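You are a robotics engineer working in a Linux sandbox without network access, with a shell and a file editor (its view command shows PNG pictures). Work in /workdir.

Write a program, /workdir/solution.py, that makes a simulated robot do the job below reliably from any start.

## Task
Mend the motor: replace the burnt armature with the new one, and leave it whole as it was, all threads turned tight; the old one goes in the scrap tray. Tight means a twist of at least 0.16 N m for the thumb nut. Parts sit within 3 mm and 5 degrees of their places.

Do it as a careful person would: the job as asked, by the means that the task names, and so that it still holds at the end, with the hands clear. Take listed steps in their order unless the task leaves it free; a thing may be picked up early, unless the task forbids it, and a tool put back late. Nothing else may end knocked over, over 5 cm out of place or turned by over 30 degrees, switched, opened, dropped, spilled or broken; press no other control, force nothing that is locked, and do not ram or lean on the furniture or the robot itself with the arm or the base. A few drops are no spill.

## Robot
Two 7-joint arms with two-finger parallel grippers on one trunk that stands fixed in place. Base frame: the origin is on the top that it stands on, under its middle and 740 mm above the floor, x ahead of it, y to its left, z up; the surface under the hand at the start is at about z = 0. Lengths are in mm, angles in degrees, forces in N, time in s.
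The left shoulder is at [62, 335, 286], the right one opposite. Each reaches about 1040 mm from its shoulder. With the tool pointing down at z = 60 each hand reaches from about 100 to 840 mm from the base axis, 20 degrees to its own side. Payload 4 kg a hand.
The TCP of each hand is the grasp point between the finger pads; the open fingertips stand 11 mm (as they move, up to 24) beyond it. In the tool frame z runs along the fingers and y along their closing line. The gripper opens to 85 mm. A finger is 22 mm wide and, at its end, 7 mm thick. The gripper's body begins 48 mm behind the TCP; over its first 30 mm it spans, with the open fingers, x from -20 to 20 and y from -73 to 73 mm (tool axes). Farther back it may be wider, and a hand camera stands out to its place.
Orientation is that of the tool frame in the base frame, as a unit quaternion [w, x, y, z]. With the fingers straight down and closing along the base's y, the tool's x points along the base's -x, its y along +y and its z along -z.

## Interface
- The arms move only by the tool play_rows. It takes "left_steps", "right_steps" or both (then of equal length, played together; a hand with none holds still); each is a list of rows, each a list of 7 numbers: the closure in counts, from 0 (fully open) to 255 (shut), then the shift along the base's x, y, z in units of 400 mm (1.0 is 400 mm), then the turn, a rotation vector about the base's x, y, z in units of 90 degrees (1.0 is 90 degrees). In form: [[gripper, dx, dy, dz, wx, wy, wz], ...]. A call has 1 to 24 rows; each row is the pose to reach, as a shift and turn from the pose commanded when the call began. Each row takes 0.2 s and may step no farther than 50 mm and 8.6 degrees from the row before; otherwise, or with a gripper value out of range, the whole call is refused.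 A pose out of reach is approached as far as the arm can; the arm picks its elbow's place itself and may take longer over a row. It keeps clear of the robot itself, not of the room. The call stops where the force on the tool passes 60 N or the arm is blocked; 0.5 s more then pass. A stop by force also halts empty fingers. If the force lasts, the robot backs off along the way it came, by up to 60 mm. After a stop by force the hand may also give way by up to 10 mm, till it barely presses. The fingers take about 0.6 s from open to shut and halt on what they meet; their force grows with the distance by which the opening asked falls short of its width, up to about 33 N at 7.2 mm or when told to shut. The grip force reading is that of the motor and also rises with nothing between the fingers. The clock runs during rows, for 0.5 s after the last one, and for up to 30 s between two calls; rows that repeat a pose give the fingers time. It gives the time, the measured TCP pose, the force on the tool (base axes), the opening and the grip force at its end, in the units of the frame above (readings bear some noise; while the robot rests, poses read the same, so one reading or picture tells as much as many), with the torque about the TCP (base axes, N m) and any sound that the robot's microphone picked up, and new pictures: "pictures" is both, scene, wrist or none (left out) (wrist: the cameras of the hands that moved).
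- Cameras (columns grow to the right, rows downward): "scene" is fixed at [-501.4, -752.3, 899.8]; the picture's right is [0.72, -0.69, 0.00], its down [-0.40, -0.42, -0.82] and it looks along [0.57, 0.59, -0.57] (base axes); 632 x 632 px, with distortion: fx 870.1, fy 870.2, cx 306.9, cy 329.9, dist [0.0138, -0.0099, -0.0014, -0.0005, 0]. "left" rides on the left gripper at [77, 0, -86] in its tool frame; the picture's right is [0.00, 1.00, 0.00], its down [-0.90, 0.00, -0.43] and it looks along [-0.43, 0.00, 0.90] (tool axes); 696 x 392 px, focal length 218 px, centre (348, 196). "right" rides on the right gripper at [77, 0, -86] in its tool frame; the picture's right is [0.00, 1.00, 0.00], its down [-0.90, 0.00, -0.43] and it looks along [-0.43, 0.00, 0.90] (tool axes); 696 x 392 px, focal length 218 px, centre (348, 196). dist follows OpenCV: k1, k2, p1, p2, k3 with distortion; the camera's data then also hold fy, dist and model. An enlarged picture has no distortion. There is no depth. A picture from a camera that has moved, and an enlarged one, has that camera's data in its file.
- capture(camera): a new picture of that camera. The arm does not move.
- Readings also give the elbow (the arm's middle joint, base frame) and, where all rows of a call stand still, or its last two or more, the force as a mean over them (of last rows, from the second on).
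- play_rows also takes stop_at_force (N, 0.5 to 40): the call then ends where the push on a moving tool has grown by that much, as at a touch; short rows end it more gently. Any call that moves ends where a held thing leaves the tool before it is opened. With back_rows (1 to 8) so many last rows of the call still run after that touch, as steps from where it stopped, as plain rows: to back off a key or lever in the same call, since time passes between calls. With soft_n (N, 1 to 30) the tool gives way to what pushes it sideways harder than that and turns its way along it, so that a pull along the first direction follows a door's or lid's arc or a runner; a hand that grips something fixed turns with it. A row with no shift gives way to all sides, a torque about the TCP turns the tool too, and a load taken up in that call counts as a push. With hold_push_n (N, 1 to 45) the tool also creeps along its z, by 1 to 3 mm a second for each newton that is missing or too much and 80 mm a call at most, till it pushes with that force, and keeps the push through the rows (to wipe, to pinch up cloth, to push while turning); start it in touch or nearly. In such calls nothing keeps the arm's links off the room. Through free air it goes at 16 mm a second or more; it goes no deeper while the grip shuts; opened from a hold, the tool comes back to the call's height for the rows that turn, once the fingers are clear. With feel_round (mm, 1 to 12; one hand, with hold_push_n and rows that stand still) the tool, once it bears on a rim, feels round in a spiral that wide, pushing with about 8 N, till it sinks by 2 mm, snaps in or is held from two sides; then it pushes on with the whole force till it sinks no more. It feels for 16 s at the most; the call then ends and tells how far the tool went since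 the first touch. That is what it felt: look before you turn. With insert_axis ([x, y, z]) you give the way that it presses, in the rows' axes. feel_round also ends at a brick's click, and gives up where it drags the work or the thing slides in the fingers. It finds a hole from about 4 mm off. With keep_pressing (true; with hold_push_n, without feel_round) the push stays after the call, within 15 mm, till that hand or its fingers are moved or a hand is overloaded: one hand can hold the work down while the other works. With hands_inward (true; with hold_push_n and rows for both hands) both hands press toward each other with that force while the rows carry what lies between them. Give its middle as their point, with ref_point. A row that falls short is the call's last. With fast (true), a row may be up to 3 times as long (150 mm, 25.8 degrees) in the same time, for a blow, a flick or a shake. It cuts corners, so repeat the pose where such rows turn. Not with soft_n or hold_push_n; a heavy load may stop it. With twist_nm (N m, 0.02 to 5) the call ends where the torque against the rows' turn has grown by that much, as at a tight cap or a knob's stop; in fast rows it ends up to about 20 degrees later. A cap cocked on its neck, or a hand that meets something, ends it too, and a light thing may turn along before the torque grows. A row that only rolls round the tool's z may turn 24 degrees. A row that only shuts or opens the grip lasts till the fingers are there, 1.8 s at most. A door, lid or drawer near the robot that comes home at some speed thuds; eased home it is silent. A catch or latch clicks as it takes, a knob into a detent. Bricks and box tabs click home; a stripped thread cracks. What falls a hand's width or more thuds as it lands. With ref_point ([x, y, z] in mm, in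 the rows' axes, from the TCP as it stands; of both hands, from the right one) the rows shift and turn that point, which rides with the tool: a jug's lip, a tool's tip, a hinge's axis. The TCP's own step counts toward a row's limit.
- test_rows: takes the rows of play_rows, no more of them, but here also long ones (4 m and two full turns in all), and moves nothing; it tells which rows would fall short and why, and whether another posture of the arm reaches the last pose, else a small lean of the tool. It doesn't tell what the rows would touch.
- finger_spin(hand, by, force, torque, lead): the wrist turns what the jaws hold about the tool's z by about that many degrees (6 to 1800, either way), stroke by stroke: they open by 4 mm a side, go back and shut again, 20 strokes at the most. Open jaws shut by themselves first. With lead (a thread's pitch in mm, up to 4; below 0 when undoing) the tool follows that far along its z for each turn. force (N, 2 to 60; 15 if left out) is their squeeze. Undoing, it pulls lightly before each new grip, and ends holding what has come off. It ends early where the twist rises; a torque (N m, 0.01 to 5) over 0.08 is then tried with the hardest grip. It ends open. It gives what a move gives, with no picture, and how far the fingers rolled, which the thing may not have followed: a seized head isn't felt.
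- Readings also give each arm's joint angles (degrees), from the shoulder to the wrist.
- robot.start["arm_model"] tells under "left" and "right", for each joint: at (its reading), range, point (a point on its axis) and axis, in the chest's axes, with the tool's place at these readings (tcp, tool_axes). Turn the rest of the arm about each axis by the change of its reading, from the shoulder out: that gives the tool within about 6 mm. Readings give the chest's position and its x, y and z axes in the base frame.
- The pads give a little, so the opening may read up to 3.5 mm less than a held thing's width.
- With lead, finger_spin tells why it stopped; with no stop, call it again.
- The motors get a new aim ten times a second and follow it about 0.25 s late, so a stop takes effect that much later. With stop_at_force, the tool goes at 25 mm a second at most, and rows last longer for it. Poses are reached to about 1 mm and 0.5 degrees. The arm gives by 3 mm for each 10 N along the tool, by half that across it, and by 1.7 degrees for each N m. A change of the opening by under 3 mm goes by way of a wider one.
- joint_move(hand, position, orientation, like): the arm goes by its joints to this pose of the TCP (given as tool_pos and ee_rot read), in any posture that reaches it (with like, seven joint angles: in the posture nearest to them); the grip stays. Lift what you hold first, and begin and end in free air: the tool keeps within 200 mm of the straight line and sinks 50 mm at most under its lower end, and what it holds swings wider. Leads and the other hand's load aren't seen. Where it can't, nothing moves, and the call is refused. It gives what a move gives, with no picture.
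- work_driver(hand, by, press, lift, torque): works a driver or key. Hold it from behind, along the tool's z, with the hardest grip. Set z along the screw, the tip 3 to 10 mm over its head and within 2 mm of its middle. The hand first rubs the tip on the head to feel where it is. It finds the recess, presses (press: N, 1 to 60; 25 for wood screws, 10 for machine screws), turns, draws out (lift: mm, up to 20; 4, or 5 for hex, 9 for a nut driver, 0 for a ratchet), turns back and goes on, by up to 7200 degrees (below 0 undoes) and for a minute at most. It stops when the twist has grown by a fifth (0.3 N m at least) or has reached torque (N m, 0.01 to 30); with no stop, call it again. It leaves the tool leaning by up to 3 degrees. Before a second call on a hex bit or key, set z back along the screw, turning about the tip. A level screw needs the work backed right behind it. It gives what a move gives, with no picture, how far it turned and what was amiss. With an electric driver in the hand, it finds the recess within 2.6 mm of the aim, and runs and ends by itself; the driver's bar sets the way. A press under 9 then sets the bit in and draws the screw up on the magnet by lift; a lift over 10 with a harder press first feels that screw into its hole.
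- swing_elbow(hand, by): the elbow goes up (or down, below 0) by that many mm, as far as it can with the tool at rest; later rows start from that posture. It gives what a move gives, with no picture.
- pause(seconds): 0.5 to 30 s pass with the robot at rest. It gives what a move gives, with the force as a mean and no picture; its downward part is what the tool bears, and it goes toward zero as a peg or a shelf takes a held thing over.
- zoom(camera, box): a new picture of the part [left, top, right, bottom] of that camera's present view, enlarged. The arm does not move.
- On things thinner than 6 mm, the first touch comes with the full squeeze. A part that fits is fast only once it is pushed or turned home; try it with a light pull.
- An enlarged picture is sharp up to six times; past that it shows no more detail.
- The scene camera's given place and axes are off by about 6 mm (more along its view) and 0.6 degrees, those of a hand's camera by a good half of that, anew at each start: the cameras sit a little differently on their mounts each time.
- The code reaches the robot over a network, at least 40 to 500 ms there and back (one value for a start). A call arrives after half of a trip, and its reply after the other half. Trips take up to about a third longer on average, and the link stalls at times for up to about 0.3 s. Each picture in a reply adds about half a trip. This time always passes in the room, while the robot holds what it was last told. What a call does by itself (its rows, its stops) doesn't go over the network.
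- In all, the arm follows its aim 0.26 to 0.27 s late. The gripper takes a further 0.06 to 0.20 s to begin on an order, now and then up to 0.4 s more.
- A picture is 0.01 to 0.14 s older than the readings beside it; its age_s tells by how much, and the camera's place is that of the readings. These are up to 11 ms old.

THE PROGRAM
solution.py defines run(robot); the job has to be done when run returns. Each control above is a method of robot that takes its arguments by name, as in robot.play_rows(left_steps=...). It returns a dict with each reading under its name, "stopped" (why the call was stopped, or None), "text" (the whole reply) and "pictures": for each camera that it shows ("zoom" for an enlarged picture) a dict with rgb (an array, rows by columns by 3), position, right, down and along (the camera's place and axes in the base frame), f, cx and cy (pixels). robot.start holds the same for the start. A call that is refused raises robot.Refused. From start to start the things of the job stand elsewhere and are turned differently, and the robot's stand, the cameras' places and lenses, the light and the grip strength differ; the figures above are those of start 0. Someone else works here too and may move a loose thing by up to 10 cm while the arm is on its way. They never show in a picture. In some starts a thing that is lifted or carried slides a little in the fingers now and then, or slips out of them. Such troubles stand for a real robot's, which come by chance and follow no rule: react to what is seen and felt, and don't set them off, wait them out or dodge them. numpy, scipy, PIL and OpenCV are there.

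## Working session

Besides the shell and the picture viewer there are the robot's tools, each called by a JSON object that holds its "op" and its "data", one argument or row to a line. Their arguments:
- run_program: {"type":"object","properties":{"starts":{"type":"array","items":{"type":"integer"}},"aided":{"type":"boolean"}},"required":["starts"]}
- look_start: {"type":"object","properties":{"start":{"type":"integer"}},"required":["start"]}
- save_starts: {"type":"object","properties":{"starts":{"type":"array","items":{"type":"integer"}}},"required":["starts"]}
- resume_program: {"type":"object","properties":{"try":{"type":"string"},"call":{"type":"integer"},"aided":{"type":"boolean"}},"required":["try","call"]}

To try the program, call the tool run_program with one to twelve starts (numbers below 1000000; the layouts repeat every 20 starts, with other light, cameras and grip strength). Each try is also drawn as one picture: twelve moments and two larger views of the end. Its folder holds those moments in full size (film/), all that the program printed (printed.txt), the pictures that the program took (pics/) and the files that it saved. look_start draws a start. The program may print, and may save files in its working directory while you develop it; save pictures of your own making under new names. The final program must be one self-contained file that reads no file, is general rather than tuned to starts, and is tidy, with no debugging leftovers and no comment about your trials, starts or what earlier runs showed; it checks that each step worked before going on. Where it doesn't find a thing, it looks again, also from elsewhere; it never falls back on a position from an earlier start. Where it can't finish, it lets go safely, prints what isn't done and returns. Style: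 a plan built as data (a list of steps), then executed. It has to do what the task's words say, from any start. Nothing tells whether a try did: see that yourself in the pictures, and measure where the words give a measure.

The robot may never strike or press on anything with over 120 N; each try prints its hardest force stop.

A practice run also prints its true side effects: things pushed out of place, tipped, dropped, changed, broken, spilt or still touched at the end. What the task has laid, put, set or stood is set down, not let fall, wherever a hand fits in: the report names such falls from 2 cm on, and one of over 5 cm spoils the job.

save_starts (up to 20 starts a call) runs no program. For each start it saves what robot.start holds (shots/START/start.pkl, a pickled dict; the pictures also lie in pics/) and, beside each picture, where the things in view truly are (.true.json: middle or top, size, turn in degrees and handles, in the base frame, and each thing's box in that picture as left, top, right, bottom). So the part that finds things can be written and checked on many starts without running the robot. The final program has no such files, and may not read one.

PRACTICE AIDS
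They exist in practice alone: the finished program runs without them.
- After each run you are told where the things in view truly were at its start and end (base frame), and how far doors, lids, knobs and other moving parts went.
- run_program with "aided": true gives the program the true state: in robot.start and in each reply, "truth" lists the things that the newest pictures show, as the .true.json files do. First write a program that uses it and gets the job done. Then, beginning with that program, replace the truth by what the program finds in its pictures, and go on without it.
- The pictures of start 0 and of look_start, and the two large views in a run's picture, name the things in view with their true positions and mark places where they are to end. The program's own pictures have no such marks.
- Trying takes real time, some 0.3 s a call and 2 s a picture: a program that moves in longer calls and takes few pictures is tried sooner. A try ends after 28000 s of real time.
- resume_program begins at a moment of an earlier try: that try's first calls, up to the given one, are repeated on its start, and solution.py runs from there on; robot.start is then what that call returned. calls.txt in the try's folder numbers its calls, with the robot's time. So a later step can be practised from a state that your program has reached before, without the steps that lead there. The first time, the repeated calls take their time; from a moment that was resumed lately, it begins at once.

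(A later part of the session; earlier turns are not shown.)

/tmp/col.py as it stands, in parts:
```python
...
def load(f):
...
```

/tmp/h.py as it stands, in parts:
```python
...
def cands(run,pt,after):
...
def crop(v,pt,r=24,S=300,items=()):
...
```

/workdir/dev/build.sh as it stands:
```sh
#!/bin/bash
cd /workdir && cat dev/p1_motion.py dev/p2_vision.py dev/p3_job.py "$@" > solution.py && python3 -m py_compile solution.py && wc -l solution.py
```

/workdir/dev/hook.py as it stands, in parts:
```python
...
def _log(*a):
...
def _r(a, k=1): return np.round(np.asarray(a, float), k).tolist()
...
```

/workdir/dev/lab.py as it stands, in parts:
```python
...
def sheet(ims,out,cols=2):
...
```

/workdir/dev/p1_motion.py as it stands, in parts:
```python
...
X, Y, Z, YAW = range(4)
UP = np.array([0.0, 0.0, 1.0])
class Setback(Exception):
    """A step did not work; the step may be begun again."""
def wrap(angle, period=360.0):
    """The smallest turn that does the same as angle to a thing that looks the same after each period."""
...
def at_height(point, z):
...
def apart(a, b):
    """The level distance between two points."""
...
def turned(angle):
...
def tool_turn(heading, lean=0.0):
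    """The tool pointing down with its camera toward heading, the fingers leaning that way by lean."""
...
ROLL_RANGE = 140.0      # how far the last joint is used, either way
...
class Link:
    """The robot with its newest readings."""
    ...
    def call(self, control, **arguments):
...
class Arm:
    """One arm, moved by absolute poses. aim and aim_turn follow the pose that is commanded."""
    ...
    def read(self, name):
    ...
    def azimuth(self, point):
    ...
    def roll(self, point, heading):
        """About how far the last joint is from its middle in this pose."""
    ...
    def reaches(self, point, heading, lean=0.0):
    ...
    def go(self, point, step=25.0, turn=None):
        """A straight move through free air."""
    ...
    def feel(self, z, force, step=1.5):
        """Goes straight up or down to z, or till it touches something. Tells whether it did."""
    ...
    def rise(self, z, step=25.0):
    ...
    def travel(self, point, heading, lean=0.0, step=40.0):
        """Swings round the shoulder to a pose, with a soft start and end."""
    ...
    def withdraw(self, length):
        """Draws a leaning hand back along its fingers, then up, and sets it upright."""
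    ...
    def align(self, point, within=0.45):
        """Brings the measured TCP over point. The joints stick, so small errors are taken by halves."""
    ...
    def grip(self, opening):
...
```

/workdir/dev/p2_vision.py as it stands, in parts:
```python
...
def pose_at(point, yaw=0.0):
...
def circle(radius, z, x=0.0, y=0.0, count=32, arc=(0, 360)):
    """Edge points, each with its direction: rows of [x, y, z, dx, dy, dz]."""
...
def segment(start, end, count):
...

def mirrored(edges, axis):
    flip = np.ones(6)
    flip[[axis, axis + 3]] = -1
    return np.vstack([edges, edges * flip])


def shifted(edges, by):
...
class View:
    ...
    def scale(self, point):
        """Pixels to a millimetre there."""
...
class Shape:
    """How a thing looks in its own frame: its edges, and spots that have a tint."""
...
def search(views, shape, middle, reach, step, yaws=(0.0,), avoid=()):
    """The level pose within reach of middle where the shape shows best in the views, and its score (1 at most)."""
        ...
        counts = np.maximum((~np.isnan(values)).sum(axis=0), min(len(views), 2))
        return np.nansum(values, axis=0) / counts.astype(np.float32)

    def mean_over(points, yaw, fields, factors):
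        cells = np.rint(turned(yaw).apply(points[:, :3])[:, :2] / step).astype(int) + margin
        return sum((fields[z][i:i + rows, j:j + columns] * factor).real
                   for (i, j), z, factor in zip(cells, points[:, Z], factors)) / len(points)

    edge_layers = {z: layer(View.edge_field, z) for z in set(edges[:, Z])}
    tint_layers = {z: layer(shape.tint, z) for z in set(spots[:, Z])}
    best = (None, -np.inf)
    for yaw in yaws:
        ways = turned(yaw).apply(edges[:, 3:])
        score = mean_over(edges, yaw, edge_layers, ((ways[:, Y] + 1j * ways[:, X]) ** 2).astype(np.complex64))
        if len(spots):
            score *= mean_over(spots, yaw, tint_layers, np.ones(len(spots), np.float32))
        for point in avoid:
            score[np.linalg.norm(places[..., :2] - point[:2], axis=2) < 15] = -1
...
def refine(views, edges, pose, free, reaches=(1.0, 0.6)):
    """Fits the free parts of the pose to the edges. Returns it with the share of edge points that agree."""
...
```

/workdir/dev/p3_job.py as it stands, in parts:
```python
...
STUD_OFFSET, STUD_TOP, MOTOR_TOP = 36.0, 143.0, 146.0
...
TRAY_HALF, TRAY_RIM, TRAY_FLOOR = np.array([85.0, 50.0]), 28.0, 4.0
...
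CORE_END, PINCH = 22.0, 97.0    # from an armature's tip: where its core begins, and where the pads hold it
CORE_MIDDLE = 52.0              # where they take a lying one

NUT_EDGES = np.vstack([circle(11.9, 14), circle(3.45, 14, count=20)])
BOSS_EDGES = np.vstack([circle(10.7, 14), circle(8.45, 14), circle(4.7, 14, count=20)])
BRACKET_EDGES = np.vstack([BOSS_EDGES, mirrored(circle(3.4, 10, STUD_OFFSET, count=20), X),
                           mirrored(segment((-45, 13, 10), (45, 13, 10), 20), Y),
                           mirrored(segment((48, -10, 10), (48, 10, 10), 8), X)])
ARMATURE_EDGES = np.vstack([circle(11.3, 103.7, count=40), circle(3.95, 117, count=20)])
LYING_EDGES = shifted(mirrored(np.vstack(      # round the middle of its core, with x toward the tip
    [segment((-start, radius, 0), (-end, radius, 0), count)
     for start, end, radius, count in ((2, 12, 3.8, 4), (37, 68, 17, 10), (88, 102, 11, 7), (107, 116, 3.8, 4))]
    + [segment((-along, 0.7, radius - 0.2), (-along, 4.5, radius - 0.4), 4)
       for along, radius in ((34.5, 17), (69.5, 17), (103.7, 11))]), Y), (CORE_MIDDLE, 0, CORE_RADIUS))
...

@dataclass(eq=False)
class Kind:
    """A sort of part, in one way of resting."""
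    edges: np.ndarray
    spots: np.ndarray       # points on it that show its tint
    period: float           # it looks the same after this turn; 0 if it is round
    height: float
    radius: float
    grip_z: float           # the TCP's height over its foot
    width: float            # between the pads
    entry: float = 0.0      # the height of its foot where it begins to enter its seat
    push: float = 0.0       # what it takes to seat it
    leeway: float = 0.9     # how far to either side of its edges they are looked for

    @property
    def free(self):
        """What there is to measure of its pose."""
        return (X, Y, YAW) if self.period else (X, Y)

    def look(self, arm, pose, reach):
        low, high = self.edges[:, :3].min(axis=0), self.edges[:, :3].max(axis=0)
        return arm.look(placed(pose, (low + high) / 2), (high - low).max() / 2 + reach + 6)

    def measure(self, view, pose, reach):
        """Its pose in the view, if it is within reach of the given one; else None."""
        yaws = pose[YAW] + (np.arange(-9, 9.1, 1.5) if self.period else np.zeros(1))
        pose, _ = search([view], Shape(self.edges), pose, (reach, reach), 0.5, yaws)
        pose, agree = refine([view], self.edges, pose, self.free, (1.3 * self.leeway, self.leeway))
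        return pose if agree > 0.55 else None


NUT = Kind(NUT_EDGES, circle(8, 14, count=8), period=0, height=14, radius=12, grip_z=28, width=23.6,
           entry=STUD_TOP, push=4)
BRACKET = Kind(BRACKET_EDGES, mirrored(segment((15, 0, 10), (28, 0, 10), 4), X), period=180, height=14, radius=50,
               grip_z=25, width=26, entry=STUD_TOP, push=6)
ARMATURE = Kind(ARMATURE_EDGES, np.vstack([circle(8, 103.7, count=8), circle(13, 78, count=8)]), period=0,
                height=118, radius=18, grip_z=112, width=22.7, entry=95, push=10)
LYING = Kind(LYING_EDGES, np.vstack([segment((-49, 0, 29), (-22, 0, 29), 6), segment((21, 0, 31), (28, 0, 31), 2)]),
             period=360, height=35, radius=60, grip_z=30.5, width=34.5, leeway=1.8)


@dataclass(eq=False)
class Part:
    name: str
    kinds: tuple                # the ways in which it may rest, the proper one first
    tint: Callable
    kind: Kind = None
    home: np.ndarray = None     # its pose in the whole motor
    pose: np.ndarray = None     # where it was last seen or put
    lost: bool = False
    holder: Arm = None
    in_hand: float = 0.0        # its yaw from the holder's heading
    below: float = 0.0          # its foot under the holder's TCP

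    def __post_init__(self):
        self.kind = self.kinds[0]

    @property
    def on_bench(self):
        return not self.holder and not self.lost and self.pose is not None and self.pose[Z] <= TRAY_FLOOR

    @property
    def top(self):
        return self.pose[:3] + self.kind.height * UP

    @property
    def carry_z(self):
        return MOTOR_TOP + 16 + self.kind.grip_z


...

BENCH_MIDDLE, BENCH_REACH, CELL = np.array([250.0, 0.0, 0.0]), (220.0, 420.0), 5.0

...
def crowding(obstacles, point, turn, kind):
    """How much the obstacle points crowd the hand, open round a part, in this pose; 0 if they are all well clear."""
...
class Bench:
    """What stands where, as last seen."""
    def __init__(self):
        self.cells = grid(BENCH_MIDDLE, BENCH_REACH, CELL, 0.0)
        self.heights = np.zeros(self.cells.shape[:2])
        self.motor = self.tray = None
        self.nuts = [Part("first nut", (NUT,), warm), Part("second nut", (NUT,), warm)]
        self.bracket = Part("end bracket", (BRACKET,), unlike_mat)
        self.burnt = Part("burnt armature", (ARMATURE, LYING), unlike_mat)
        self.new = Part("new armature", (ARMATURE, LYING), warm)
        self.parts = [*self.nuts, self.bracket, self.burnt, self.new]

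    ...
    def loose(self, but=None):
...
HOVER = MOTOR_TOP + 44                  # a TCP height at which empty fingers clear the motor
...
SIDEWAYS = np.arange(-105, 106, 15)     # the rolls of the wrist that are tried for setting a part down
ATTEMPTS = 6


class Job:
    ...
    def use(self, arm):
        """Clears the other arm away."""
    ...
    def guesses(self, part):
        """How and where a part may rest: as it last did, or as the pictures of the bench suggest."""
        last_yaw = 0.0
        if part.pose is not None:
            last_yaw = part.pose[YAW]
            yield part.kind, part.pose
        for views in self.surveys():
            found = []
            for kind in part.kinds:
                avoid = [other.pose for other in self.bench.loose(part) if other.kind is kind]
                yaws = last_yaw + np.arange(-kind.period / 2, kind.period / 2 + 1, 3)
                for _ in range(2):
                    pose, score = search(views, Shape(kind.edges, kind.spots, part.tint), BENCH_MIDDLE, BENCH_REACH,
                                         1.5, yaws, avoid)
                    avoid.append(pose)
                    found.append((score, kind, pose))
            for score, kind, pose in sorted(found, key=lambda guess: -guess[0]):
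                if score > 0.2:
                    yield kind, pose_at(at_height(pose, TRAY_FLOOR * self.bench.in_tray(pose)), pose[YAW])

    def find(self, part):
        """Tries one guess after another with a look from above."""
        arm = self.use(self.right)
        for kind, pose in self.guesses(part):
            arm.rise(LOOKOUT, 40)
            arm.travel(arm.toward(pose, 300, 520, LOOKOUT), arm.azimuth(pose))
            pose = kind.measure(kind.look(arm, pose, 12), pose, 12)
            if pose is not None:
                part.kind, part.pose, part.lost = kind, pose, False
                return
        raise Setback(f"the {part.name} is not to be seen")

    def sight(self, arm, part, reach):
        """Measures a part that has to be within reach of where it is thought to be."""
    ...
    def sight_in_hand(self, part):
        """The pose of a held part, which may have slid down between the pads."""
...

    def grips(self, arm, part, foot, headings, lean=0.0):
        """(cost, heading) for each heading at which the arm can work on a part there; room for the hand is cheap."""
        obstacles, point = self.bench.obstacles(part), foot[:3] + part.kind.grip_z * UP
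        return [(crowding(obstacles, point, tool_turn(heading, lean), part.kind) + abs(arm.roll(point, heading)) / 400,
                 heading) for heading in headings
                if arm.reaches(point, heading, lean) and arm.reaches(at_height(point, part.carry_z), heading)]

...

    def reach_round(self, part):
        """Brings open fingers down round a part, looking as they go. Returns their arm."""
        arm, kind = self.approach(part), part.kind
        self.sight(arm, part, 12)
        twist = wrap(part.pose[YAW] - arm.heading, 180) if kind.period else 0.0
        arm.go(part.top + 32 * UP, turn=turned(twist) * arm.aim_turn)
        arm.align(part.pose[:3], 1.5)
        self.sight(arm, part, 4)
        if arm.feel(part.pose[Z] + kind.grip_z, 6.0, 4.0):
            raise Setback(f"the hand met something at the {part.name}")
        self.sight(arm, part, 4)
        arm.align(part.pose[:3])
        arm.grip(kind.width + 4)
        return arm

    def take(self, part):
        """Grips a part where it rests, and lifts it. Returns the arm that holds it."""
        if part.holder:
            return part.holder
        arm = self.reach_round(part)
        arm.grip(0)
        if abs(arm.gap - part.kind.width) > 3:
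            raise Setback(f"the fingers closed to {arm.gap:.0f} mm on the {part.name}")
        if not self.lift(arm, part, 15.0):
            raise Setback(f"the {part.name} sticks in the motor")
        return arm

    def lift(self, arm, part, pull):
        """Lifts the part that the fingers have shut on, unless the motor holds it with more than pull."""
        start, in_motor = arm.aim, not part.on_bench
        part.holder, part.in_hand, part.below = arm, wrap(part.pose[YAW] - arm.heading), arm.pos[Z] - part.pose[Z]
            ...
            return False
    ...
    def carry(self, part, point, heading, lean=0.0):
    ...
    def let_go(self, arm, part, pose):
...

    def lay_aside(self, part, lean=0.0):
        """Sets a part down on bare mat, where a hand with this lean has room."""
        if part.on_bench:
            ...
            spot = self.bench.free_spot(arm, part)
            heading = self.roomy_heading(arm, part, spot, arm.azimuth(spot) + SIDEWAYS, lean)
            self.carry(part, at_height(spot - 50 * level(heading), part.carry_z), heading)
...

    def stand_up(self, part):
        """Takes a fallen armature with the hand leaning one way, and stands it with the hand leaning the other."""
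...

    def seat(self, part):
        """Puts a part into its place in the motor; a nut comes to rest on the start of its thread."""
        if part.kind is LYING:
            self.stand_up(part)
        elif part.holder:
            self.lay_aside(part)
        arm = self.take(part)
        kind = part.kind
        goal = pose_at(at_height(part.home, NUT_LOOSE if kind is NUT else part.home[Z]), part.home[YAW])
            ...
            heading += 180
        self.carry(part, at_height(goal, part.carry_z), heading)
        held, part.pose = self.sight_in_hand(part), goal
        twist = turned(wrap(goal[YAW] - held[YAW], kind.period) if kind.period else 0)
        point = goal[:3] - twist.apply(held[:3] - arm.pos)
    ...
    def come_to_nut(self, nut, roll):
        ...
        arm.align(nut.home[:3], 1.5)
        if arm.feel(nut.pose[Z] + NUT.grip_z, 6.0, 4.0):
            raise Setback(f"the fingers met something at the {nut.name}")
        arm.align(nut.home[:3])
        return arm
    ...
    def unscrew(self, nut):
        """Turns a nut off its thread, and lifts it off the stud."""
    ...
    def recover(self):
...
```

View /tmp/h.png

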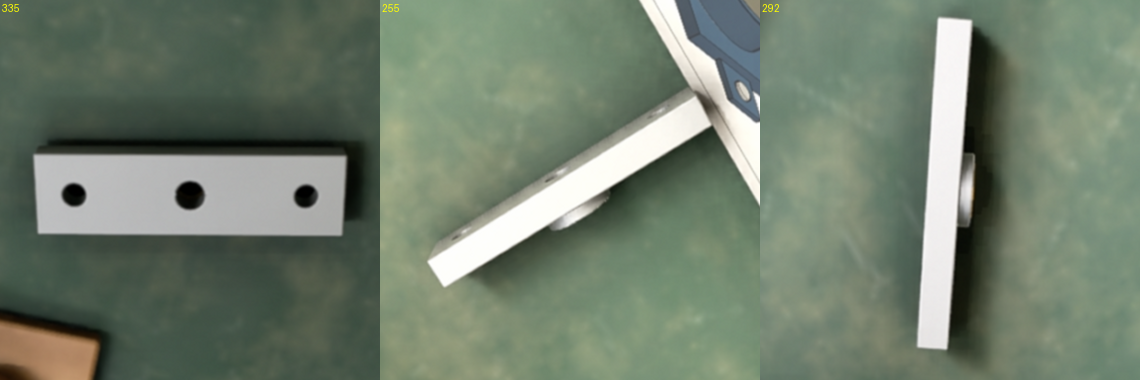

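```bash
cd /workdir && cp dev/p3_job.py dev/p3_027.py && python3 - <<'EOF'
import re
p='dev/p3_job.py'; s=open(p).read()
def rep(a,b,n=1):
    global s
    assert s.count(a)==n,(s.count(a),a)
    s=s.replace(a,b)

rep('''BRACKET_EDGES = np.vstack([BOSS_EDGES, mirrored(circle(3.4, 10, STUD_OFFSET, count=20), X),
                           mirrored(segment((-45, 13, 10), (45, 13, 10), 20), Y),
                           mirrored(segment((48, -10, 10), (48, 10, 10), 8), X)])
''','''PLATE_EDGES = np.vstack([rectangle(96, 26, 10), mirrored(circle(3.4, 10, STUD_OFFSET, count=20), X)])
''')
rep('''    leeway: float = 0.9     # how far to either side of its edges they are looked for
''','''    leeway: float = 0.9     # how far to either side of its edges they are looked for
    rolled: "Kind" = None   # if it has fallen: how it rests after a quarter turn that takes its x down
    swerve: float = 0.0     # and by how much its yaw then differs
''')
a=s.index('NUT = Kind(NUT_EDGES'); b=s.index('@dataclass(eq=False)\nclass Part')
s=s[:a]+'''NUT = Kind(NUT_EDGES, circle(8, 14, count=8), period=0, height=14, radius=12, grip_z=28, width=23.6,
           entry=STUD_TOP, push=4)
NUT_ON_RIM = Kind(np.vstack([hoop(11.9, -4, 12), hoop(11.9, 4, 12), hoop(7.3, 10, 12),
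                             mirrored(segment((-3, 11.9, 12), (3, 11.9, 12), 5), Y),
                             mirrored(segment((5, 7.3, 12), (9, 7.3, 12), 4), Y)]),
                  segment((0, -6, 22), (0, 6, 22), 4), period=360, height=24, radius=14, grip_z=28, width=23.6,
                  leeway=1.4, rolled=NUT)
NUT_FLIPPED = Kind(np.vstack([circle(11.9, 8, count=16), circle(7.3, 14), circle(3.45, 14, count=8)]),
                   circle(9, 8, count=8), period=0, height=14, radius=12, grip_z=25, width=23.6, rolled=NUT_ON_RIM)

BRACKET = Kind(np.vstack([PLATE_EDGES, BOSS_EDGES]), mirrored(segment((15, 0, 10), (28, 0, 10), 4), X), period=180,
               height=14, radius=50, grip_z=25, width=26, entry=STUD_TOP, push=6)
BRACKET_ON_END = Kind(rectangle(10, 26, 96, 2), segment((0, -9, 96), (0, 9, 96), 4), period=360, height=96, radius=14,
                      grip_z=100, width=26, rolled=BRACKET)
BRACKET_FLIPPED = Kind(np.vstack([shifted(PLATE_EDGES, (0, 0, 4)), circle(4.7, 14, count=20)]), BRACKET.spots,
                       period=180, height=14, radius=50, grip_z=27, width=26, rolled=BRACKET_ON_END)
BRACKET_ON_SIDE = Kind(np.vstack([shifted(rectangle(96, 10, 26), (0, -2, 0)), segment((-6, 7, 22), (6, 7, 22), 10)]),
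                       segment((-40, -2, 26), (40, -2, 26), 8), period=360, height=26, radius=50, grip_z=28, width=14,
                       rolled=BRACKET_ON_END, swerve=-90)

ARMATURE = Kind(ARMATURE_EDGES, np.vstack([circle(8, 103.7, count=8), circle(13, 78, count=8)]), period=0,
                height=118, radius=18, grip_z=112, width=22.7, entry=95, push=10)
LYING = Kind(LYING_EDGES, np.vstack([segment((-49, 0, 29), (-22, 0, 29), 6), segment((21, 0, 31), (28, 0, 31), 2)]),
             period=360, height=35, radius=60, grip_z=30.5, width=34.5, leeway=1.8, rolled=ARMATURE)


'''+s[b:]
rep("    kinds: tuple                # the ways in which it may rest, the proper one first","    kinds: tuple                # the ways in which it may rest; of two that look alike, the more telling first")
rep("        self.kind = self.kinds[0]","        self.kind = next(kind for kind in self.kinds if not kind.rolled)")
rep("np.array([250.0, 0.0, 0.0]), (220.0, 420.0), 5.0","np.array([290.0, 0.0, 0.0]), (260.0, 420.0), 5.0")
rep('''        self.nuts = [Part("first nut", (NUT,), warm), Part("second nut", (NUT,), warm)]
        self.bracket = Part("end bracket", (BRACKET,), unlike_mat)
''','''        self.nuts = [Part(name, (NUT_FLIPPED, NUT, NUT_ON_RIM), warm) for name in ("first nut", "second nut")]
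        self.bracket = Part("end bracket", (BRACKET, BRACKET_FLIPPED, BRACKET_ON_SIDE, BRACKET_ON_END), unlike_mat)
''')
rep('''ATTEMPTS = 6
''','''TIPPING = (50.0, -40.0)                 # the leans of a hand before and after it gives a part a quarter turn
PAD_END, PAD_HALF = 22.0, 11.0          # how far a closed pad reaches beyond the TCP, and to either side
ATTEMPTS = 6
''')
rep('''                avoid = [other.pose for other in self.bench.loose(part) if other.kind is kind]
''','''                avoid = [other.pose for other in self.bench.loose(part)]
''')
rep('''            pose = kind.measure(kind.look(arm, pose, 12), pose, 12)
            if pose is not None:
                part.kind, part.pose, part.lost = kind, pose, False
                return
''','''            view = kind.look(arm, pose, 12)
            for kind in part.kinds if pose[Z] <= TRAY_FLOOR else [kind]:
                seen = kind.measure(view, pose, 12)
                if seen is not None:
                    part.kind, part.pose, part.lost = kind, seen, False
                    return
''')
a=s.index('    def grips(self'); b=s.index('    def reach_round(')
s=s[:a]+'''    def grips(self, arm, part, foot, headings, leans=(0.0,)):
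        """(cost, heading) for each heading at which the arm can work on a part there; room for the hand is cheap."""
        obstacles, point = self.bench.obstacles(part), foot[:3] + part.kind.grip_z * UP
        return [(sum(crowding(obstacles, point, tool_turn(heading, lean), part.kind) for lean in leans)
                 + abs(arm.roll(point, heading)) / 400, heading) for heading in headings
                if all(arm.reaches(point, heading, lean) for lean in leans)
                and arm.reaches(at_height(point, part.carry_z), heading)]

    def roomy_heading(self, arm, part, foot, headings, leans=(0.0,)):
        choices = self.grips(arm, part, foot, headings, leans)
        if not choices:
            raise Setback(f"the place for the {part.name} is out of reach")
        return min(choices)[1]

    def best_grip(self, part, leans):
        """The cost, heading and arm of the best grip on a part. What is in the motor is gripped across the studs."""
        headings = part.pose[YAW] + np.arange(0, 360, 15 if part.on_bench and not part.kind.period else 180)
        choices = [(np.inf, None, None)]
        for arm in (self.right, self.left):
            for cost, heading in self.grips(arm, part, part.pose, headings, leans):
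                if part.kind is BRACKET:
                    cost += 2 * (abs(arm.roll(part.home, heading + part.home[YAW] - part.pose[YAW])) > ROLL_RANGE)
                if arm is self.left:
                    cost += 1000 if part is self.bench.burnt else 1
                choices.append((cost, heading, arm))
        return min(choices, key=lambda choice: choice[0])

    def approach(self, part, leans=(0.0,)):
        """Brings the better placed hand over a part, square to it. Returns its arm."""
        _, heading, arm = self.best_grip(part, leans)
        if not arm:
            raise Setback(f"the {part.name} is out of reach")
        self.use(arm).rise(HOVER)
        arm.opening = part.kind.width + 16
        arm.travel(at_height(part.pose, HOVER), heading)
        self.sight(arm, part, 12)
        twist = wrap(part.pose[YAW] - arm.heading, 180) if part.kind.period else 0.0
        arm.go(at_height(part.pose, HOVER), turn=turned(twist) * arm.aim_turn)
        return arm

    def descend(self, arm, part, z):
        if arm.feel(z, 6.0, 4.0):
            raise Setback(f"the hand met something at the {part.name}")

    def shut_on(self, arm, part):
        arm.grip(0)
        if abs(arm.gap - part.kind.width) > 3:
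            raise Setback(f"the fingers closed to {arm.gap:.0f} mm on the {part.name}")

'''+s[b:]
a=s.index('    def reach_round('); b=s.index('    def lift(')
s=s[:a]+'''    def reach_round(self, part):
        """Brings open fingers down round a part, looking as they go. Returns their arm."""
        arm = self.approach(part)
        self.descend(arm, part, part.top[Z] + 32)
        arm.align(part.pose[:3], 1.5)
        self.sight(arm, part, 4)
        self.descend(arm, part, part.pose[Z] + part.kind.grip_z)
        self.sight(arm, part, 4)
        arm.align(part.pose[:3])
        arm.grip(part.kind.width + 4)
        return arm

    def take(self, part):
        """Grips a part where it rests, and lifts it. Returns the arm that holds it."""
        if part.kind is NUT:
            self.unscrew(part)
        if not part.holder:
            arm = self.reach_round(part)
            self.shut_on(arm, part)
            if not self.lift(arm, part, 15.0):
                raise Setback(f"the {part.name} sticks in the motor")
        return part.holder

'''+s[b:]
rep('''    def lay_aside(self, part, lean=0.0):
        """Sets a part down on bare mat, where a hand with this lean has room."""''','''    def lay_aside(self, part, leans=(0.0,)):
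        """Sets a part down on bare mat, where a hand with these leans has room."""''')
rep("arm.azimuth(spot) + SIDEWAYS, lean)","arm.azimuth(spot) + SIDEWAYS, leans)")
a=s.index('    def stand_up('); b=s.index('    def seat(')
s=s[:a]+'''    def roll_over(self, part):
        """Takes a fallen part with the hand leaning one way, and sets it down with the hand leaning the other."""
        if self.best_grip(part, TIPPING)[0] > 2:
            self.take(part)
            self.lay_aside(part, TIPPING)
        arm, kind = self.approach(part, TIPPING), part.kind
        backward = kind.period == 360 and abs(wrap(part.pose[YAW] - arm.heading)) > 90
        before, after = (tool_turn(arm.heading, lean) for lean in (TIPPING[::-1] if backward else TIPPING))
        foot, beyond = pose_at(part.pose, arm.heading + 180 * backward + kind.swerve), [0, 0, 13]
        point = foot[:3] + kind.height / 2 * UP - before.apply(beyond)
        lowest = before.apply([[-PAD_HALF, 0, PAD_END], [PAD_HALF, 0, PAD_END]])[:, Z].min()
        arm.go(at_height(point, HOVER), turn=before)
        self.descend(arm, part, max(point[Z], foot[Z] - lowest + 2.5))
        part.lost = True
        self.shut_on(arm, part)
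        arm.rise(110)
        arm.go(at_height(foot[:3] - after.apply(beyond), 110), turn=after)
        if not arm.feel(foot[Z] + 15, 3.0, 2.5):
            raise Setback(f"the {part.name} did not come to rest")
        self.let_go(arm, part, foot)
        arm.withdraw(70)
        part.kind = kind.rolled
        self.find(part)
        if part.kind is not kind.rolled:
            raise Setback(f"the {part.name} did not stay as it was put")

'''+s[b:]
rep('''        if part.kind is LYING:
            self.stand_up(part)
        elif part.holder:
            self.lay_aside(part)
        arm = self.take(part)
''','''        if part.holder:
            self.lay_aside(part)
        while part.kind.rolled:
            self.roll_over(part)
        arm = self.take(part)
''')
rep('''        self.carry(part, at_height(goal, part.carry_z), heading)
        held, part.pose = self.sight_in_hand(part), goal
''','''        part.pose = goal
        self.carry(part, at_height(goal, part.carry_z), heading)
        held = self.sight_in_hand(part)
''')
rep('''        if arm.feel(nut.pose[Z] + NUT.grip_z, 6.0, 4.0):
            raise Setback(f"the fingers met something at the {nut.name}")
''','''        self.descend(arm, nut, nut.pose[Z] + NUT.grip_z)
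''')
open(p,'w').write(s)

p='dev/p2_vision.py'; s=open(p).read()
rep('''def mirrored(edges, axis):''','''def hoop(radius, x, z):
    """The top of a circle round a level axis that runs along x at height z."""
    return circle(radius, x, z, count=10, arc=(-70, 70))[:, [2, 1, 0, 5, 4, 3]]


def rectangle(length, width, z, spacing=4):
    x, y = length / 2, width / 2
    return np.vstack([mirrored(segment((2 - x, y, z), (x - 2, y, z), length // spacing), Y),
                      mirrored(segment((x, 2 - y, z), (x, y - 2, z), width // spacing + 2), X)])


def mirrored(edges, axis):''')
rep('''                   for (i, j), z, factor in zip(cells, points[:, Z], factors)) / len(points)''','''                   for (i, j), z, factor in zip(cells, points[:, Z].round(), factors)) / len(points)''')
rep("for z in set(edges[:, Z])}","for z in set(edges[:, Z].round())}")
rep("for z in set(spots[:, Z])}","for z in set(spots[:, Z].round())}")
open(p,'w').write(s)
EOF
cat > /tmp/a.py <<'EOF'
exec(open('/workdir/dev/h.py').read())
import time
ims=[]
KN={k:v for k,v in globals().items() if isinstance(v,Kind)}
B=Bench()
for run,pt,yaw,after,part,r in (('026_start60',(306,-270,0),-77,285,B.bracket,60),('026_start65',(398,82,0),-8,128,B.bracket,60),('026_start66',(332,159,0),-124,248,B.bracket,60),('026_start66',(336,160,0),-123,141,B.bracket,60),('027_start66',(257,29,0),0,490,B.nuts[0],24)):
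    c=cands(run,np.add(pt,(0,0,8)),after)
    if after==141: c=[v for v in c if v.n<240]
    for v in c[:3]:
        res=[]
        for name,k in KN.items():
            if k not in part.kinds: continue
            best=None
            for y in ((yaw,yaw+180) if k.period==360 else (yaw,)):
                pose=pose_at(pt,y); yaws=y+(np.arange(-9,9.1,1.5) if k.period else np.zeros(1))
                pose,sc=search([v],Shape(k.edges),pose,(12,12),0.5,yaws); pose,ag=refine([v],k.edges,pose,k.free,(1.3*k.leeway,k.leeway))
                res.append((ag,name,pose,k,sc))
        print(run,v.n,round(v.scale(np.array(pt,float)),1),[(n,round(a,2),round(sc,2)) for a,n,p,k,sc in res])
        a,n,p,k,sc=max(res,key=lambda t:t[0])
        if v is c[0] or r==24: ims.append(crop(v,np.add(pt,(0,0,8)),r,300,[(p,k.edges)]))
sheet(ims,'/tmp/h.png',4)
EOF
python3 /tmp/a.py
```

```text
026_start60 335 2.9 [('BRACKET', 0.45, 0.64), ('BRACKET_ON_END', 0.12, 0.18), ('BRACKET_ON_END', 0.12, 0.18), ('BRACKET_FLIPPED', 1.0, 0.99), ('BRACKET_ON_SIDE', 0.52, 0.48), ('BRACKET_ON_SIDE', 0.52, 0.43)]
026_start60 396 2.9 [('BRACKET', 0.47, 0.64), ('BRACKET_ON_END', 0.12, 0.18), ('BRACKET_ON_END', 0.12, 0.18), ('BRACKET_FLIPPED', 1.0, 0.99), ('BRACKET_ON_SIDE', 0.58, 0.49), ('BRACKET_ON_SIDE', 0.52, 0.45)]
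026_start60 435 2.9 [('BRACKET', 0.46, 0.64), ('BRACKET_ON_END', 0.12, 0.18), ('BRACKET_ON_END', 0.12, 0.18), ('BRACKET_FLIPPED', 1.0, 0.99), ('BRACKET_ON_SIDE', 0.59, 0.52), ('BRACKET_ON_SIDE', 0.5, 0.43)]
026_start65 255 2.8 [('BRACKET', 0.22, 0.21), ('BRACKET_ON_END', 0.03, 0.05), ('BRACKET_ON_END', 0.03, 0.05), ('BRACKET_FLIPPED', 0.36, 0.35), ('BRACKET_ON_SIDE', 0.85, 0.9), ('BRACKET_ON_SIDE', 1.0, 0.99)]
026_start65 181 2.8 [('BRACKET', 0.26, 0.22), ('BRACKET_ON_END', 0.0, 0.04), ('BRACKET_ON_END', 0.0, 0.04), ('BRACKET_FLIPPED', 0.36, 0.37), ('BRACKET_ON_SIDE', 0.85, 0.88), ('BRACKET_ON_SIDE', 1.0, 0.98)]
026_start65 158 2.8 [('BRACKET', 0.24, 0.22), ('BRACKET_ON_END', 0.05, 0.04), ('BRACKET_ON_END', 0.05, 0.04), ('BRACKET_FLIPPED', 0.34, 0.35), ('BRACKET_ON_SIDE', 0.83, 0.89), ('BRACKET_ON_SIDE', 0.98, 0.99)]
026_start66 292 2.7 [('BRACKET', 0.35, 0.29), ('BRACKET_ON_END', 0.23, 0.08), ('BRACKET_ON_END', 0.23, 0.08), ('BRACKET_FLIPPED', 0.4, 0.38), ('BRACKET_ON_SIDE', 1.0, 0.99), ('BRACKET_ON_SIDE', 0.88, 0.86)]
026_start66 332 2.7 [('BRACKET', 0.34, 0.29), ('BRACKET_ON_END', 0.2, 0.06), ('BRACKET_ON_END', 0.2, 0.06), ('BRACKET_FLIPPED', 0.4, 0.38), ('BRACKET_ON_SIDE', 1.0, 0.99), ('BRACKET_ON_SIDE', 0.88, 0.85)]
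026_start66 371 2.7 [('BRACKET', 0.35, 0.28), ('BRACKET_ON_END', 0.2, 0.08), ('BRACKET_ON_END', 0.2, 0.08), ('BRACKET_FLIPPED', 0.4, 0.37), ('BRACKET_ON_SIDE', 1.0, 0.99), ('BRACKET_ON_SIDE', 0.88, 0.85)]
026_start66 239 2.8 [('BRACKET', 0.96, 0.98), ('BRACKET_ON_END', 0.45, 0.36), ('BRACKET_ON_END', 0.45, 0.36), ('BRACKET_FLIPPED', 0.74, 0.88), ('BRACKET_ON_SIDE', 0.56, 0.53), ('BRACKET_ON_SIDE', 0.47, 0.42)]
026_start66 156 2.7 [('BRACKET', 0.99, 0.98), ('BRACKET_ON_END', 0.38, 0.27), ('BRACKET_ON_END', 0.38, 0.27), ('BRACKET_FLIPPED', 0.85, 0.98), ('BRACKET_ON_SIDE', 0.55, 0.52), ('BRACKET_ON_SIDE', 0.44, 0.47)]
026_start66 213 2.0 [('BRACKET', 0.76, 0.76), ('BRACKET_ON_END', 0.07, 0.1), ('BRACKET_ON_END', 0.07, 0.1), ('BRACKET_FLIPPED', 0.53, 0.61), ('BRACKET_ON_SIDE', 0.47, 0.37), ('BRACKET_ON_SIDE', 0.41, 0.36)]
027_start66 546 6.0 [('NUT', 0.54, 0.91), ('NUT_ON_RIM', 0.48, 0.29), ('NUT_ON_RIM', 0.4, 0.32), ('NUT_FLIPPED', 0.71, 0.92)]
027_start66 493 4.6 [('NUT', 0.56, 0.94), ('NUT_ON_RIM', 0.4, 0.32), ('NUT_ON_RIM', 0.5, 0.32), ('NUT_FLIPPED', 0.75, 0.87)]
027_start66 503 4.4 [('NUT', 0.73, 0.94), ('NUT_ON_RIM', 0.56, 0.31), ('NUT_ON_RIM', 0.54, 0.29), ('NUT_FLIPPED', 0.89, 0.86)]
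```

View /tmp/h.png

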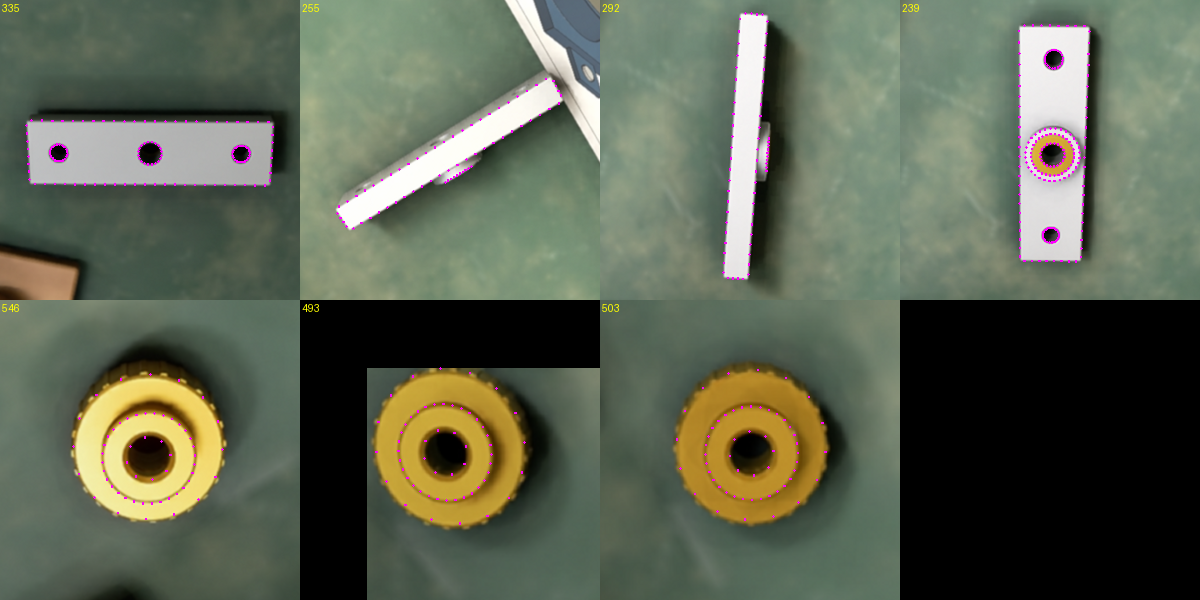

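```bash
cd /workdir && cat > dev/ed.py <<'EOF'
class Ed:
    def __init__(s,p): s.p='/workdir/dev/'+p; s.s=open(s.p).read()
    def rep(s,a,b,n=1):
        assert s.s.count(a)==n,(s.s.count(a),a); s.s=s.s.replace(a,b)
    def between(s,a,b,new):
        i=s.s.index(a); j=s.s.index(b,i); s.s=s.s[:i]+new+s.s[j:]
    def save(s): open(s.p,'w').write(s.s)
EOF
python3 - <<'EOF'
exec(open('/workdir/dev/ed.py').read())
e=Ed('p3_job.py')
e.rep("    kinds: tuple                # the ways in which it may rest; of two that look alike, the more telling first","    kinds: tuple                # the ways in which it may rest, the proper one first")
e.rep("        self.kind = next(kind for kind in self.kinds if not kind.rolled)","        self.kind = self.kinds[0]")
e.rep("(NUT_FLIPPED, NUT, NUT_ON_RIM)","(NUT, NUT_FLIPPED, NUT_ON_RIM)")
e.rep("segment((0, -9, 96), (0, 9, 96), 4), period=360,","segment((0, -9, 96), (0, 9, 96), 4), period=180,")
e.between("    def measure(self, view","\n\nNUT = Kind",'''    def fit(self, view, pose, reach, swing):
        """Its best pose in the view, within reach and swing of the given one, and the share of edges that agree."""
        yaws = pose[YAW] + (np.arange(-swing, swing + 1, 1.5) if self.period else np.zeros(1))
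        pose, _ = search([view], Shape(self.edges), pose, (reach, reach), 0.5, yaws)
        return refine([view], self.edges, pose, self.free, (1.3 * self.leeway, self.leeway))

    def measure(self, view, pose, reach):
        """Its pose in the view, if it is about as given; else None."""
        pose, agree = self.fit(view, pose, reach, 9)
        return pose if agree > RECOGNISED else None
''')
e.rep("CORE_MIDDLE = 52.0              # where they take a lying one\n","CORE_MIDDLE = 52.0              # where they take a lying one\nRECOGNISED = 0.55               # the share of a thing's edges that a picture has to show\n")
e.between("            view = kind.look(arm, pose, 12)\n","        raise Setback(f\"the {part.name} is not to be seen\")",'''            view, kinds = kind.look(arm, pose, 12), part.kinds if pose[Z] <= TRAY_FLOOR else [kind]
            pose, agree, kind = max(((*kind.fit(view, pose, 12, kind.period / 2), kind) for kind in kinds),
                                    key=lambda fit: fit[1])
            if agree > RECOGNISED:
                part.kind, part.pose, part.lost = kind, pose, False
                return
''')
e.rep("backward = kind.period == 360 and abs(wrap(part.pose[YAW] - arm.heading)) > 90","backward = abs(wrap(part.pose[YAW] - arm.heading)) > 90")
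e.save()
EOF
cat >> dev/hook.py <<'EOF'
_KN = {v: k for k, v in globals().items() if isinstance(v, Kind)}
_find0 = Job.find
def _find(self, part):
    _find0(self, part); _log("   found", part.name, _KN[part.kind], _r(part.pose))
Job.find = _find
def _save_state(job):
    b = job.bench
    _pk.dump({"arms": {a.side: {k: v for k, v in vars(a).items() if k != "link"} for a in (job.left, job.right)},
              "bench": {k: getattr(b, k) for k in ("heights", "motor", "tray")},
              "parts": [{**{k: v for k, v in vars(p).items() if k not in ("kinds", "tint")}, "kind": _KN[p.kind], "holder": p.holder and p.holder.side} for p in b.parts]},
             open("state_%d.pkl" % _ST["n"], "wb"))
def _load_state(robot, f):
    st = _pk.load(open(f, "rb")); job = Job.__new__(Job); job.link = Link(robot); job.bench = Bench()
    for side, d in st["arms"].items():
        a = Arm.__new__(Arm); vars(a).update(d); a.link = job.link; setattr(job, side, a)
    vars(job.bench).update(st["bench"])
    if job.bench.heights.shape != job.bench.cells.shape[:2]: job.bench.heights = np.zeros(job.bench.cells.shape[:2])
    for p, d in zip(job.bench.parts, st["parts"]):
        vars(p).update(d); p.kind = globals()[d["kind"]]; p.holder = d["holder"] and getattr(job, d["holder"])
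    job.link.call("pause", seconds=0.5)
    return job
_carry0 = carry_out
def carry_out(robot, name, action, mend):
    _log("#### STEP", name)
    if getattr(mend, "__self__", None) is not None and _ST["n"]: _save_state(mend.__self__)
    return _carry0(robot, name, action, mend)
def _truth(job, name, near=None, cams=("right", "scene")):
    tr = [t for c in cams for t in job.link.call("capture", camera=c).get("truth", []) if name in t["name"] and "centre" in t]
    if near is not None: tr.sort(key=lambda t: apart(t["centre"], near))
    return tr and (tr[0]["centre"], tr[0]["yaw"], tr[0]["tilt"])
EOF
cat > dev/t_roll.py <<'EOF'

def _rolls(job, robot):
    b = job.bench
    def upset(part, to, swerve):
        proper = part.kind; proper.rolled, proper.swerve = to, swerve
        try: job.roll_over(part)
        finally: proper.rolled, proper.swerve = None, 0
    def step(part, f):
        was = _KN[part.kind]
        try: f(); note = ""
        except Setback as e:
            note = str(e)
            try: job.recover()
            except Setback as e2: note += " / " + str(e2); part.lost = False
        print(_ST["n"], was, "->", _KN[part.kind], _r(part.pose, 0), _truth(job, part.name.split()[-1], part.pose), note)
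    def wrong_way(part, to):
        part.pose[YAW] += 180; kind = part.kind; old = kind.rolled; kind.rolled = to
        k2 = Kind(**{**vars(kind), "edges": kind.edges * [-1, -1, 1, -1, -1, 1]}); _KN[k2] = "REVERSED"; kind.rolled = old; part.kind = k2
        try: job.roll_over(part)
        finally:
            if part.kind is k2: part.kind = kind
    for part, mid, flipped in ((b.nuts[0], NUT_ON_RIM, NUT_FLIPPED), (b.bracket, BRACKET_ON_END, BRACKET_FLIPPED)):
        step(part, lambda: upset(part, mid, 180))
        if part.kind is mid: step(part, lambda: wrong_way(part, flipped))
        for _ in range(3):
            if part.kind.rolled: step(part, lambda: job.roll_over(part))
_plan0 = Job.plan
def _plan(self):
    p = _plan0(self); i = [e[0] for e in p].index("put the burnt armature in the tray")
    return p[:i] + [("rolls", _rolls, self, self.link.robot)]
Job.plan = _plan
EOF
dev/build.sh dev/hook.py dev/t_roll.py
```

```text
1381 solution.py
```

{"op": "run_program", "data": {
  "starts": [72,73],
  "aided": true
}}

```text
start 72: the program ran to its end; ended at 868 s after 372 calls; force stops 0; side effects: none; picture: runs/028_start72/film.png
truly, at the start (base frame, mm): new armature middle [265.0, -119.0, 59.0], turned -79.0 degrees; end bracket middle [200.0, -60.0, 129.0], turned -90.0 degrees; thumb nut middle [200.0, -24.0, 139.0], turned -90.0 degrees; thumb nut middle [200.0, -96.0, 139.0], turned -90.0 degrees; burnt armature middle [200.0, -60.0, 75.0], turned -90.0 degrees; scrap tray top [177.0, 126.0, 4.0], turned -108.0 degrees; motor leaflet middle [562.0, -132.0, 133.0], turned -95.0 degrees; drill motor middle [350.0, 305.0, 53.0], turned 90.0 degrees; wooden armature block middle [210.0, -215.0, 14.0], turned -90.0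 degrees; planet carrier middle [270.0, 265.0, 28.0], turned 140.0 degrees; scrap tray middle [177.0, 126.0, 14.0], turned -108.0 degrees; planet carrier middle [190.0, 265.0, 28.0], turned 115.0 degrees; wooden parts board middle [270.0, 305.0, 28.0], turned -90.0 degrees; thrust washer middle [270.0, 345.0, 27.0], turned 90.0 degrees; output spindle middle [190.0, 345.0, 43.0], turned 90.0 degrees
truly, at the end (base frame, mm): new armature middle [265.0, -119.0, 59.0], turned -79.0 degrees; end bracket middle [294.0, 45.0, 7.0], turned -64.0 degrees; thumb nut middle [325.0, -249.0, 7.0], turned 99.0 degrees; thumb nut middle [351.0, -191.0, 7.0], turned 155.0 degrees; burnt armature middle [200.0, -60.0, 75.0], turned -90.0 degrees; scrap tray top [177.0, 126.0, 4.0], turned -108.0 degrees; gearbox leaflet middle [549.0, 480.0, 133.0], turned -90.0 degrees; scrap tray middle [177.0, 126.0, 14.0], turned -108.0 degrees; planet carrier middle [270.0, 265.0, 28.0], turned 140.0 degrees; drill motor middle [350.0, 305.0, 53.0], turned 90.0 degrees; planet carrier middle [190.0, 265.0, 28.0], turned 115.0 degrees; motor leaflet middle [562.0, -132.0, 133.0], turned -95.0 degrees; wooden parts board middle [270.0, 305.0, 28.0], turned -90.0 degrees; wooden armature block middle [210.0, -215.0, 14.0], turned -90.0 degrees; output spindle middle [190.0, 345.0, 43.0], turned 90.0 degrees; thrust washer middle [270.0, 345.0, 27.0], turned 90.0 degrees
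lay the second nut aside: the second nut has slipped out of the fingers
191 NUT -> NUT_ON_RIM [355.0, -197.0, 0.0, 443.0] ([355.0, -195.0, 12.0], 174.0, 90) 
227 NUT_ON_RIM -> NUT [352.0, -190.0, 0.0, 262.0] ([351.0, -191.0, 7.0], 155.0, 0) what the right hand held has slipped out
266 BRACKET -> BRACKET_ON_END [362.0, -94.0, 0.0, 264.0] ([362.0, -92.0, 48.0], 84.0, 90) 
286 BRACKET_ON_END -> BRACKET_FLIPPED [363.0, -94.0, 0.0, 84.0] ([363.0, -95.0, 7.0], 84.0, 180) 
328 BRACKET_FLIPPED -> BRACKET_ON_END [361.0, -92.0, 0.0, 84.0] ([361.0, -94.0, 48.0], 84.0, 90) 
370 BRACKET_ON_END -> BRACKET [294.0, 46.0, 0.0, 116.0] ([294.0, 45.0, 7.0], -64.0, 0) 
The motor is mended.

start 73: the program ran to its end; ended at 881 s after 377 calls; force stops 0; side effects: none; picture: runs/028_start73/film.png
truly, at the start (base frame, mm): new armature middle [131.0, -37.0, 59.0], turned 41.0 degrees; end bracket middle [200.0, -60.0, 129.0], turned -90.0 degrees; thumb nut middle [200.0, -24.0, 139.0], turned -90.0 degrees; thumb nut middle [200.0, -96.0, 139.0], turned -90.0 degrees; burnt armature middle [200.0, -60.0, 75.0], turned -90.0 degrees; scrap tray top [280.0, 86.0, 4.0], turned -97.0 degrees; motor leaflet middle [565.0, 25.0, 133.0], turned -92.0 degrees; wooden armature block middle [210.0, -215.0, 14.0], turned -90.0 degrees; drill motor middle [350.0, 305.0, 53.0], turned 90.0 degrees; scrap tray middle [280.0, 86.0, 14.0], turned -97.0 degrees
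truly, at the end (base frame, mm): new armature middle [131.0, -37.0, 59.0], turned 41.0 degrees; end bracket middle [318.0, -38.0, 7.0], turned -71.0 degrees; thumb nut middle [350.0, -238.0, 7.0], turned 17.0 degrees; thumb nut middle [348.0, -192.0, 7.0], turned -31.0 degrees; burnt armature middle [200.0, -60.0, 75.0], turned -90.0 degrees; scrap tray top [280.0, 86.0, 4.0], turned -97.0 degrees; gearbox leaflet middle [549.0, 480.0, 133.0], turned -90.0 degrees; scrap tray middle [280.0, 86.0, 14.0], turned -97.0 degrees; motor leaflet middle [574.0, 27.0, 133.0], turned -92.0 degrees; drill motor middle [350.0, 305.0, 53.0], turned 90.0 degrees; wooden armature block middle [210.0, -215.0, 14.0], turned -90.0 degrees; thrust washer middle [270.0, 345.0, 27.0], turned 90.0 degrees; planet carrier middle [270.0, 265.0, 28.0], turned 140.0 degrees; planet carrier middle [190.0, 265.0, 28.0], turned 115.0 degrees; wooden parts board middle [270.0, 305.0, 28.0], turned -90.0 degrees; ring gear middle [335.0, 605.0, 22.0], turned 90.0 degrees
184 NUT -> NUT_ON_RIM [349.0, -286.0, 0.0, 470.0] ([348.0, -284.0, 12.0], -159.0, 90) 
209 NUT_ON_RIM -> NUT_ON_RIM [283.0, -268.0, 0.0, 549.0] ([280.0, -269.0, 12.0], 97.0, 90) the first nut is not where it was
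256 NUT_ON_RIM -> NUT [348.0, -191.0, 0.0, 404.0] ([348.0, -192.0, 7.0], -31.0, 0) 
298 BRACKET -> BRACKET_ON_END [318.0, -41.0, 0.0, 290.0] ([317.0, -39.0, 48.0], 110.0, 90) 
318 BRACKET_ON_END -> BRACKET_FLIPPED [318.0, -41.0, 0.0, 110.0] ([318.0, -41.0, 7.0], 110.0, 180) 
355 BRACKET_FLIPPED -> BRACKET_ON_END [319.0, -36.0, 0.0, 109.0] ([320.0, -38.0, 48.0], 109.0, 90) 
375 BRACKET_ON_END -> BRACKET [318.0, -38.0, 0.0, 109.0] ([318.0, -38.0, 7.0], -71.0, 0) 
The motor is mended.
```

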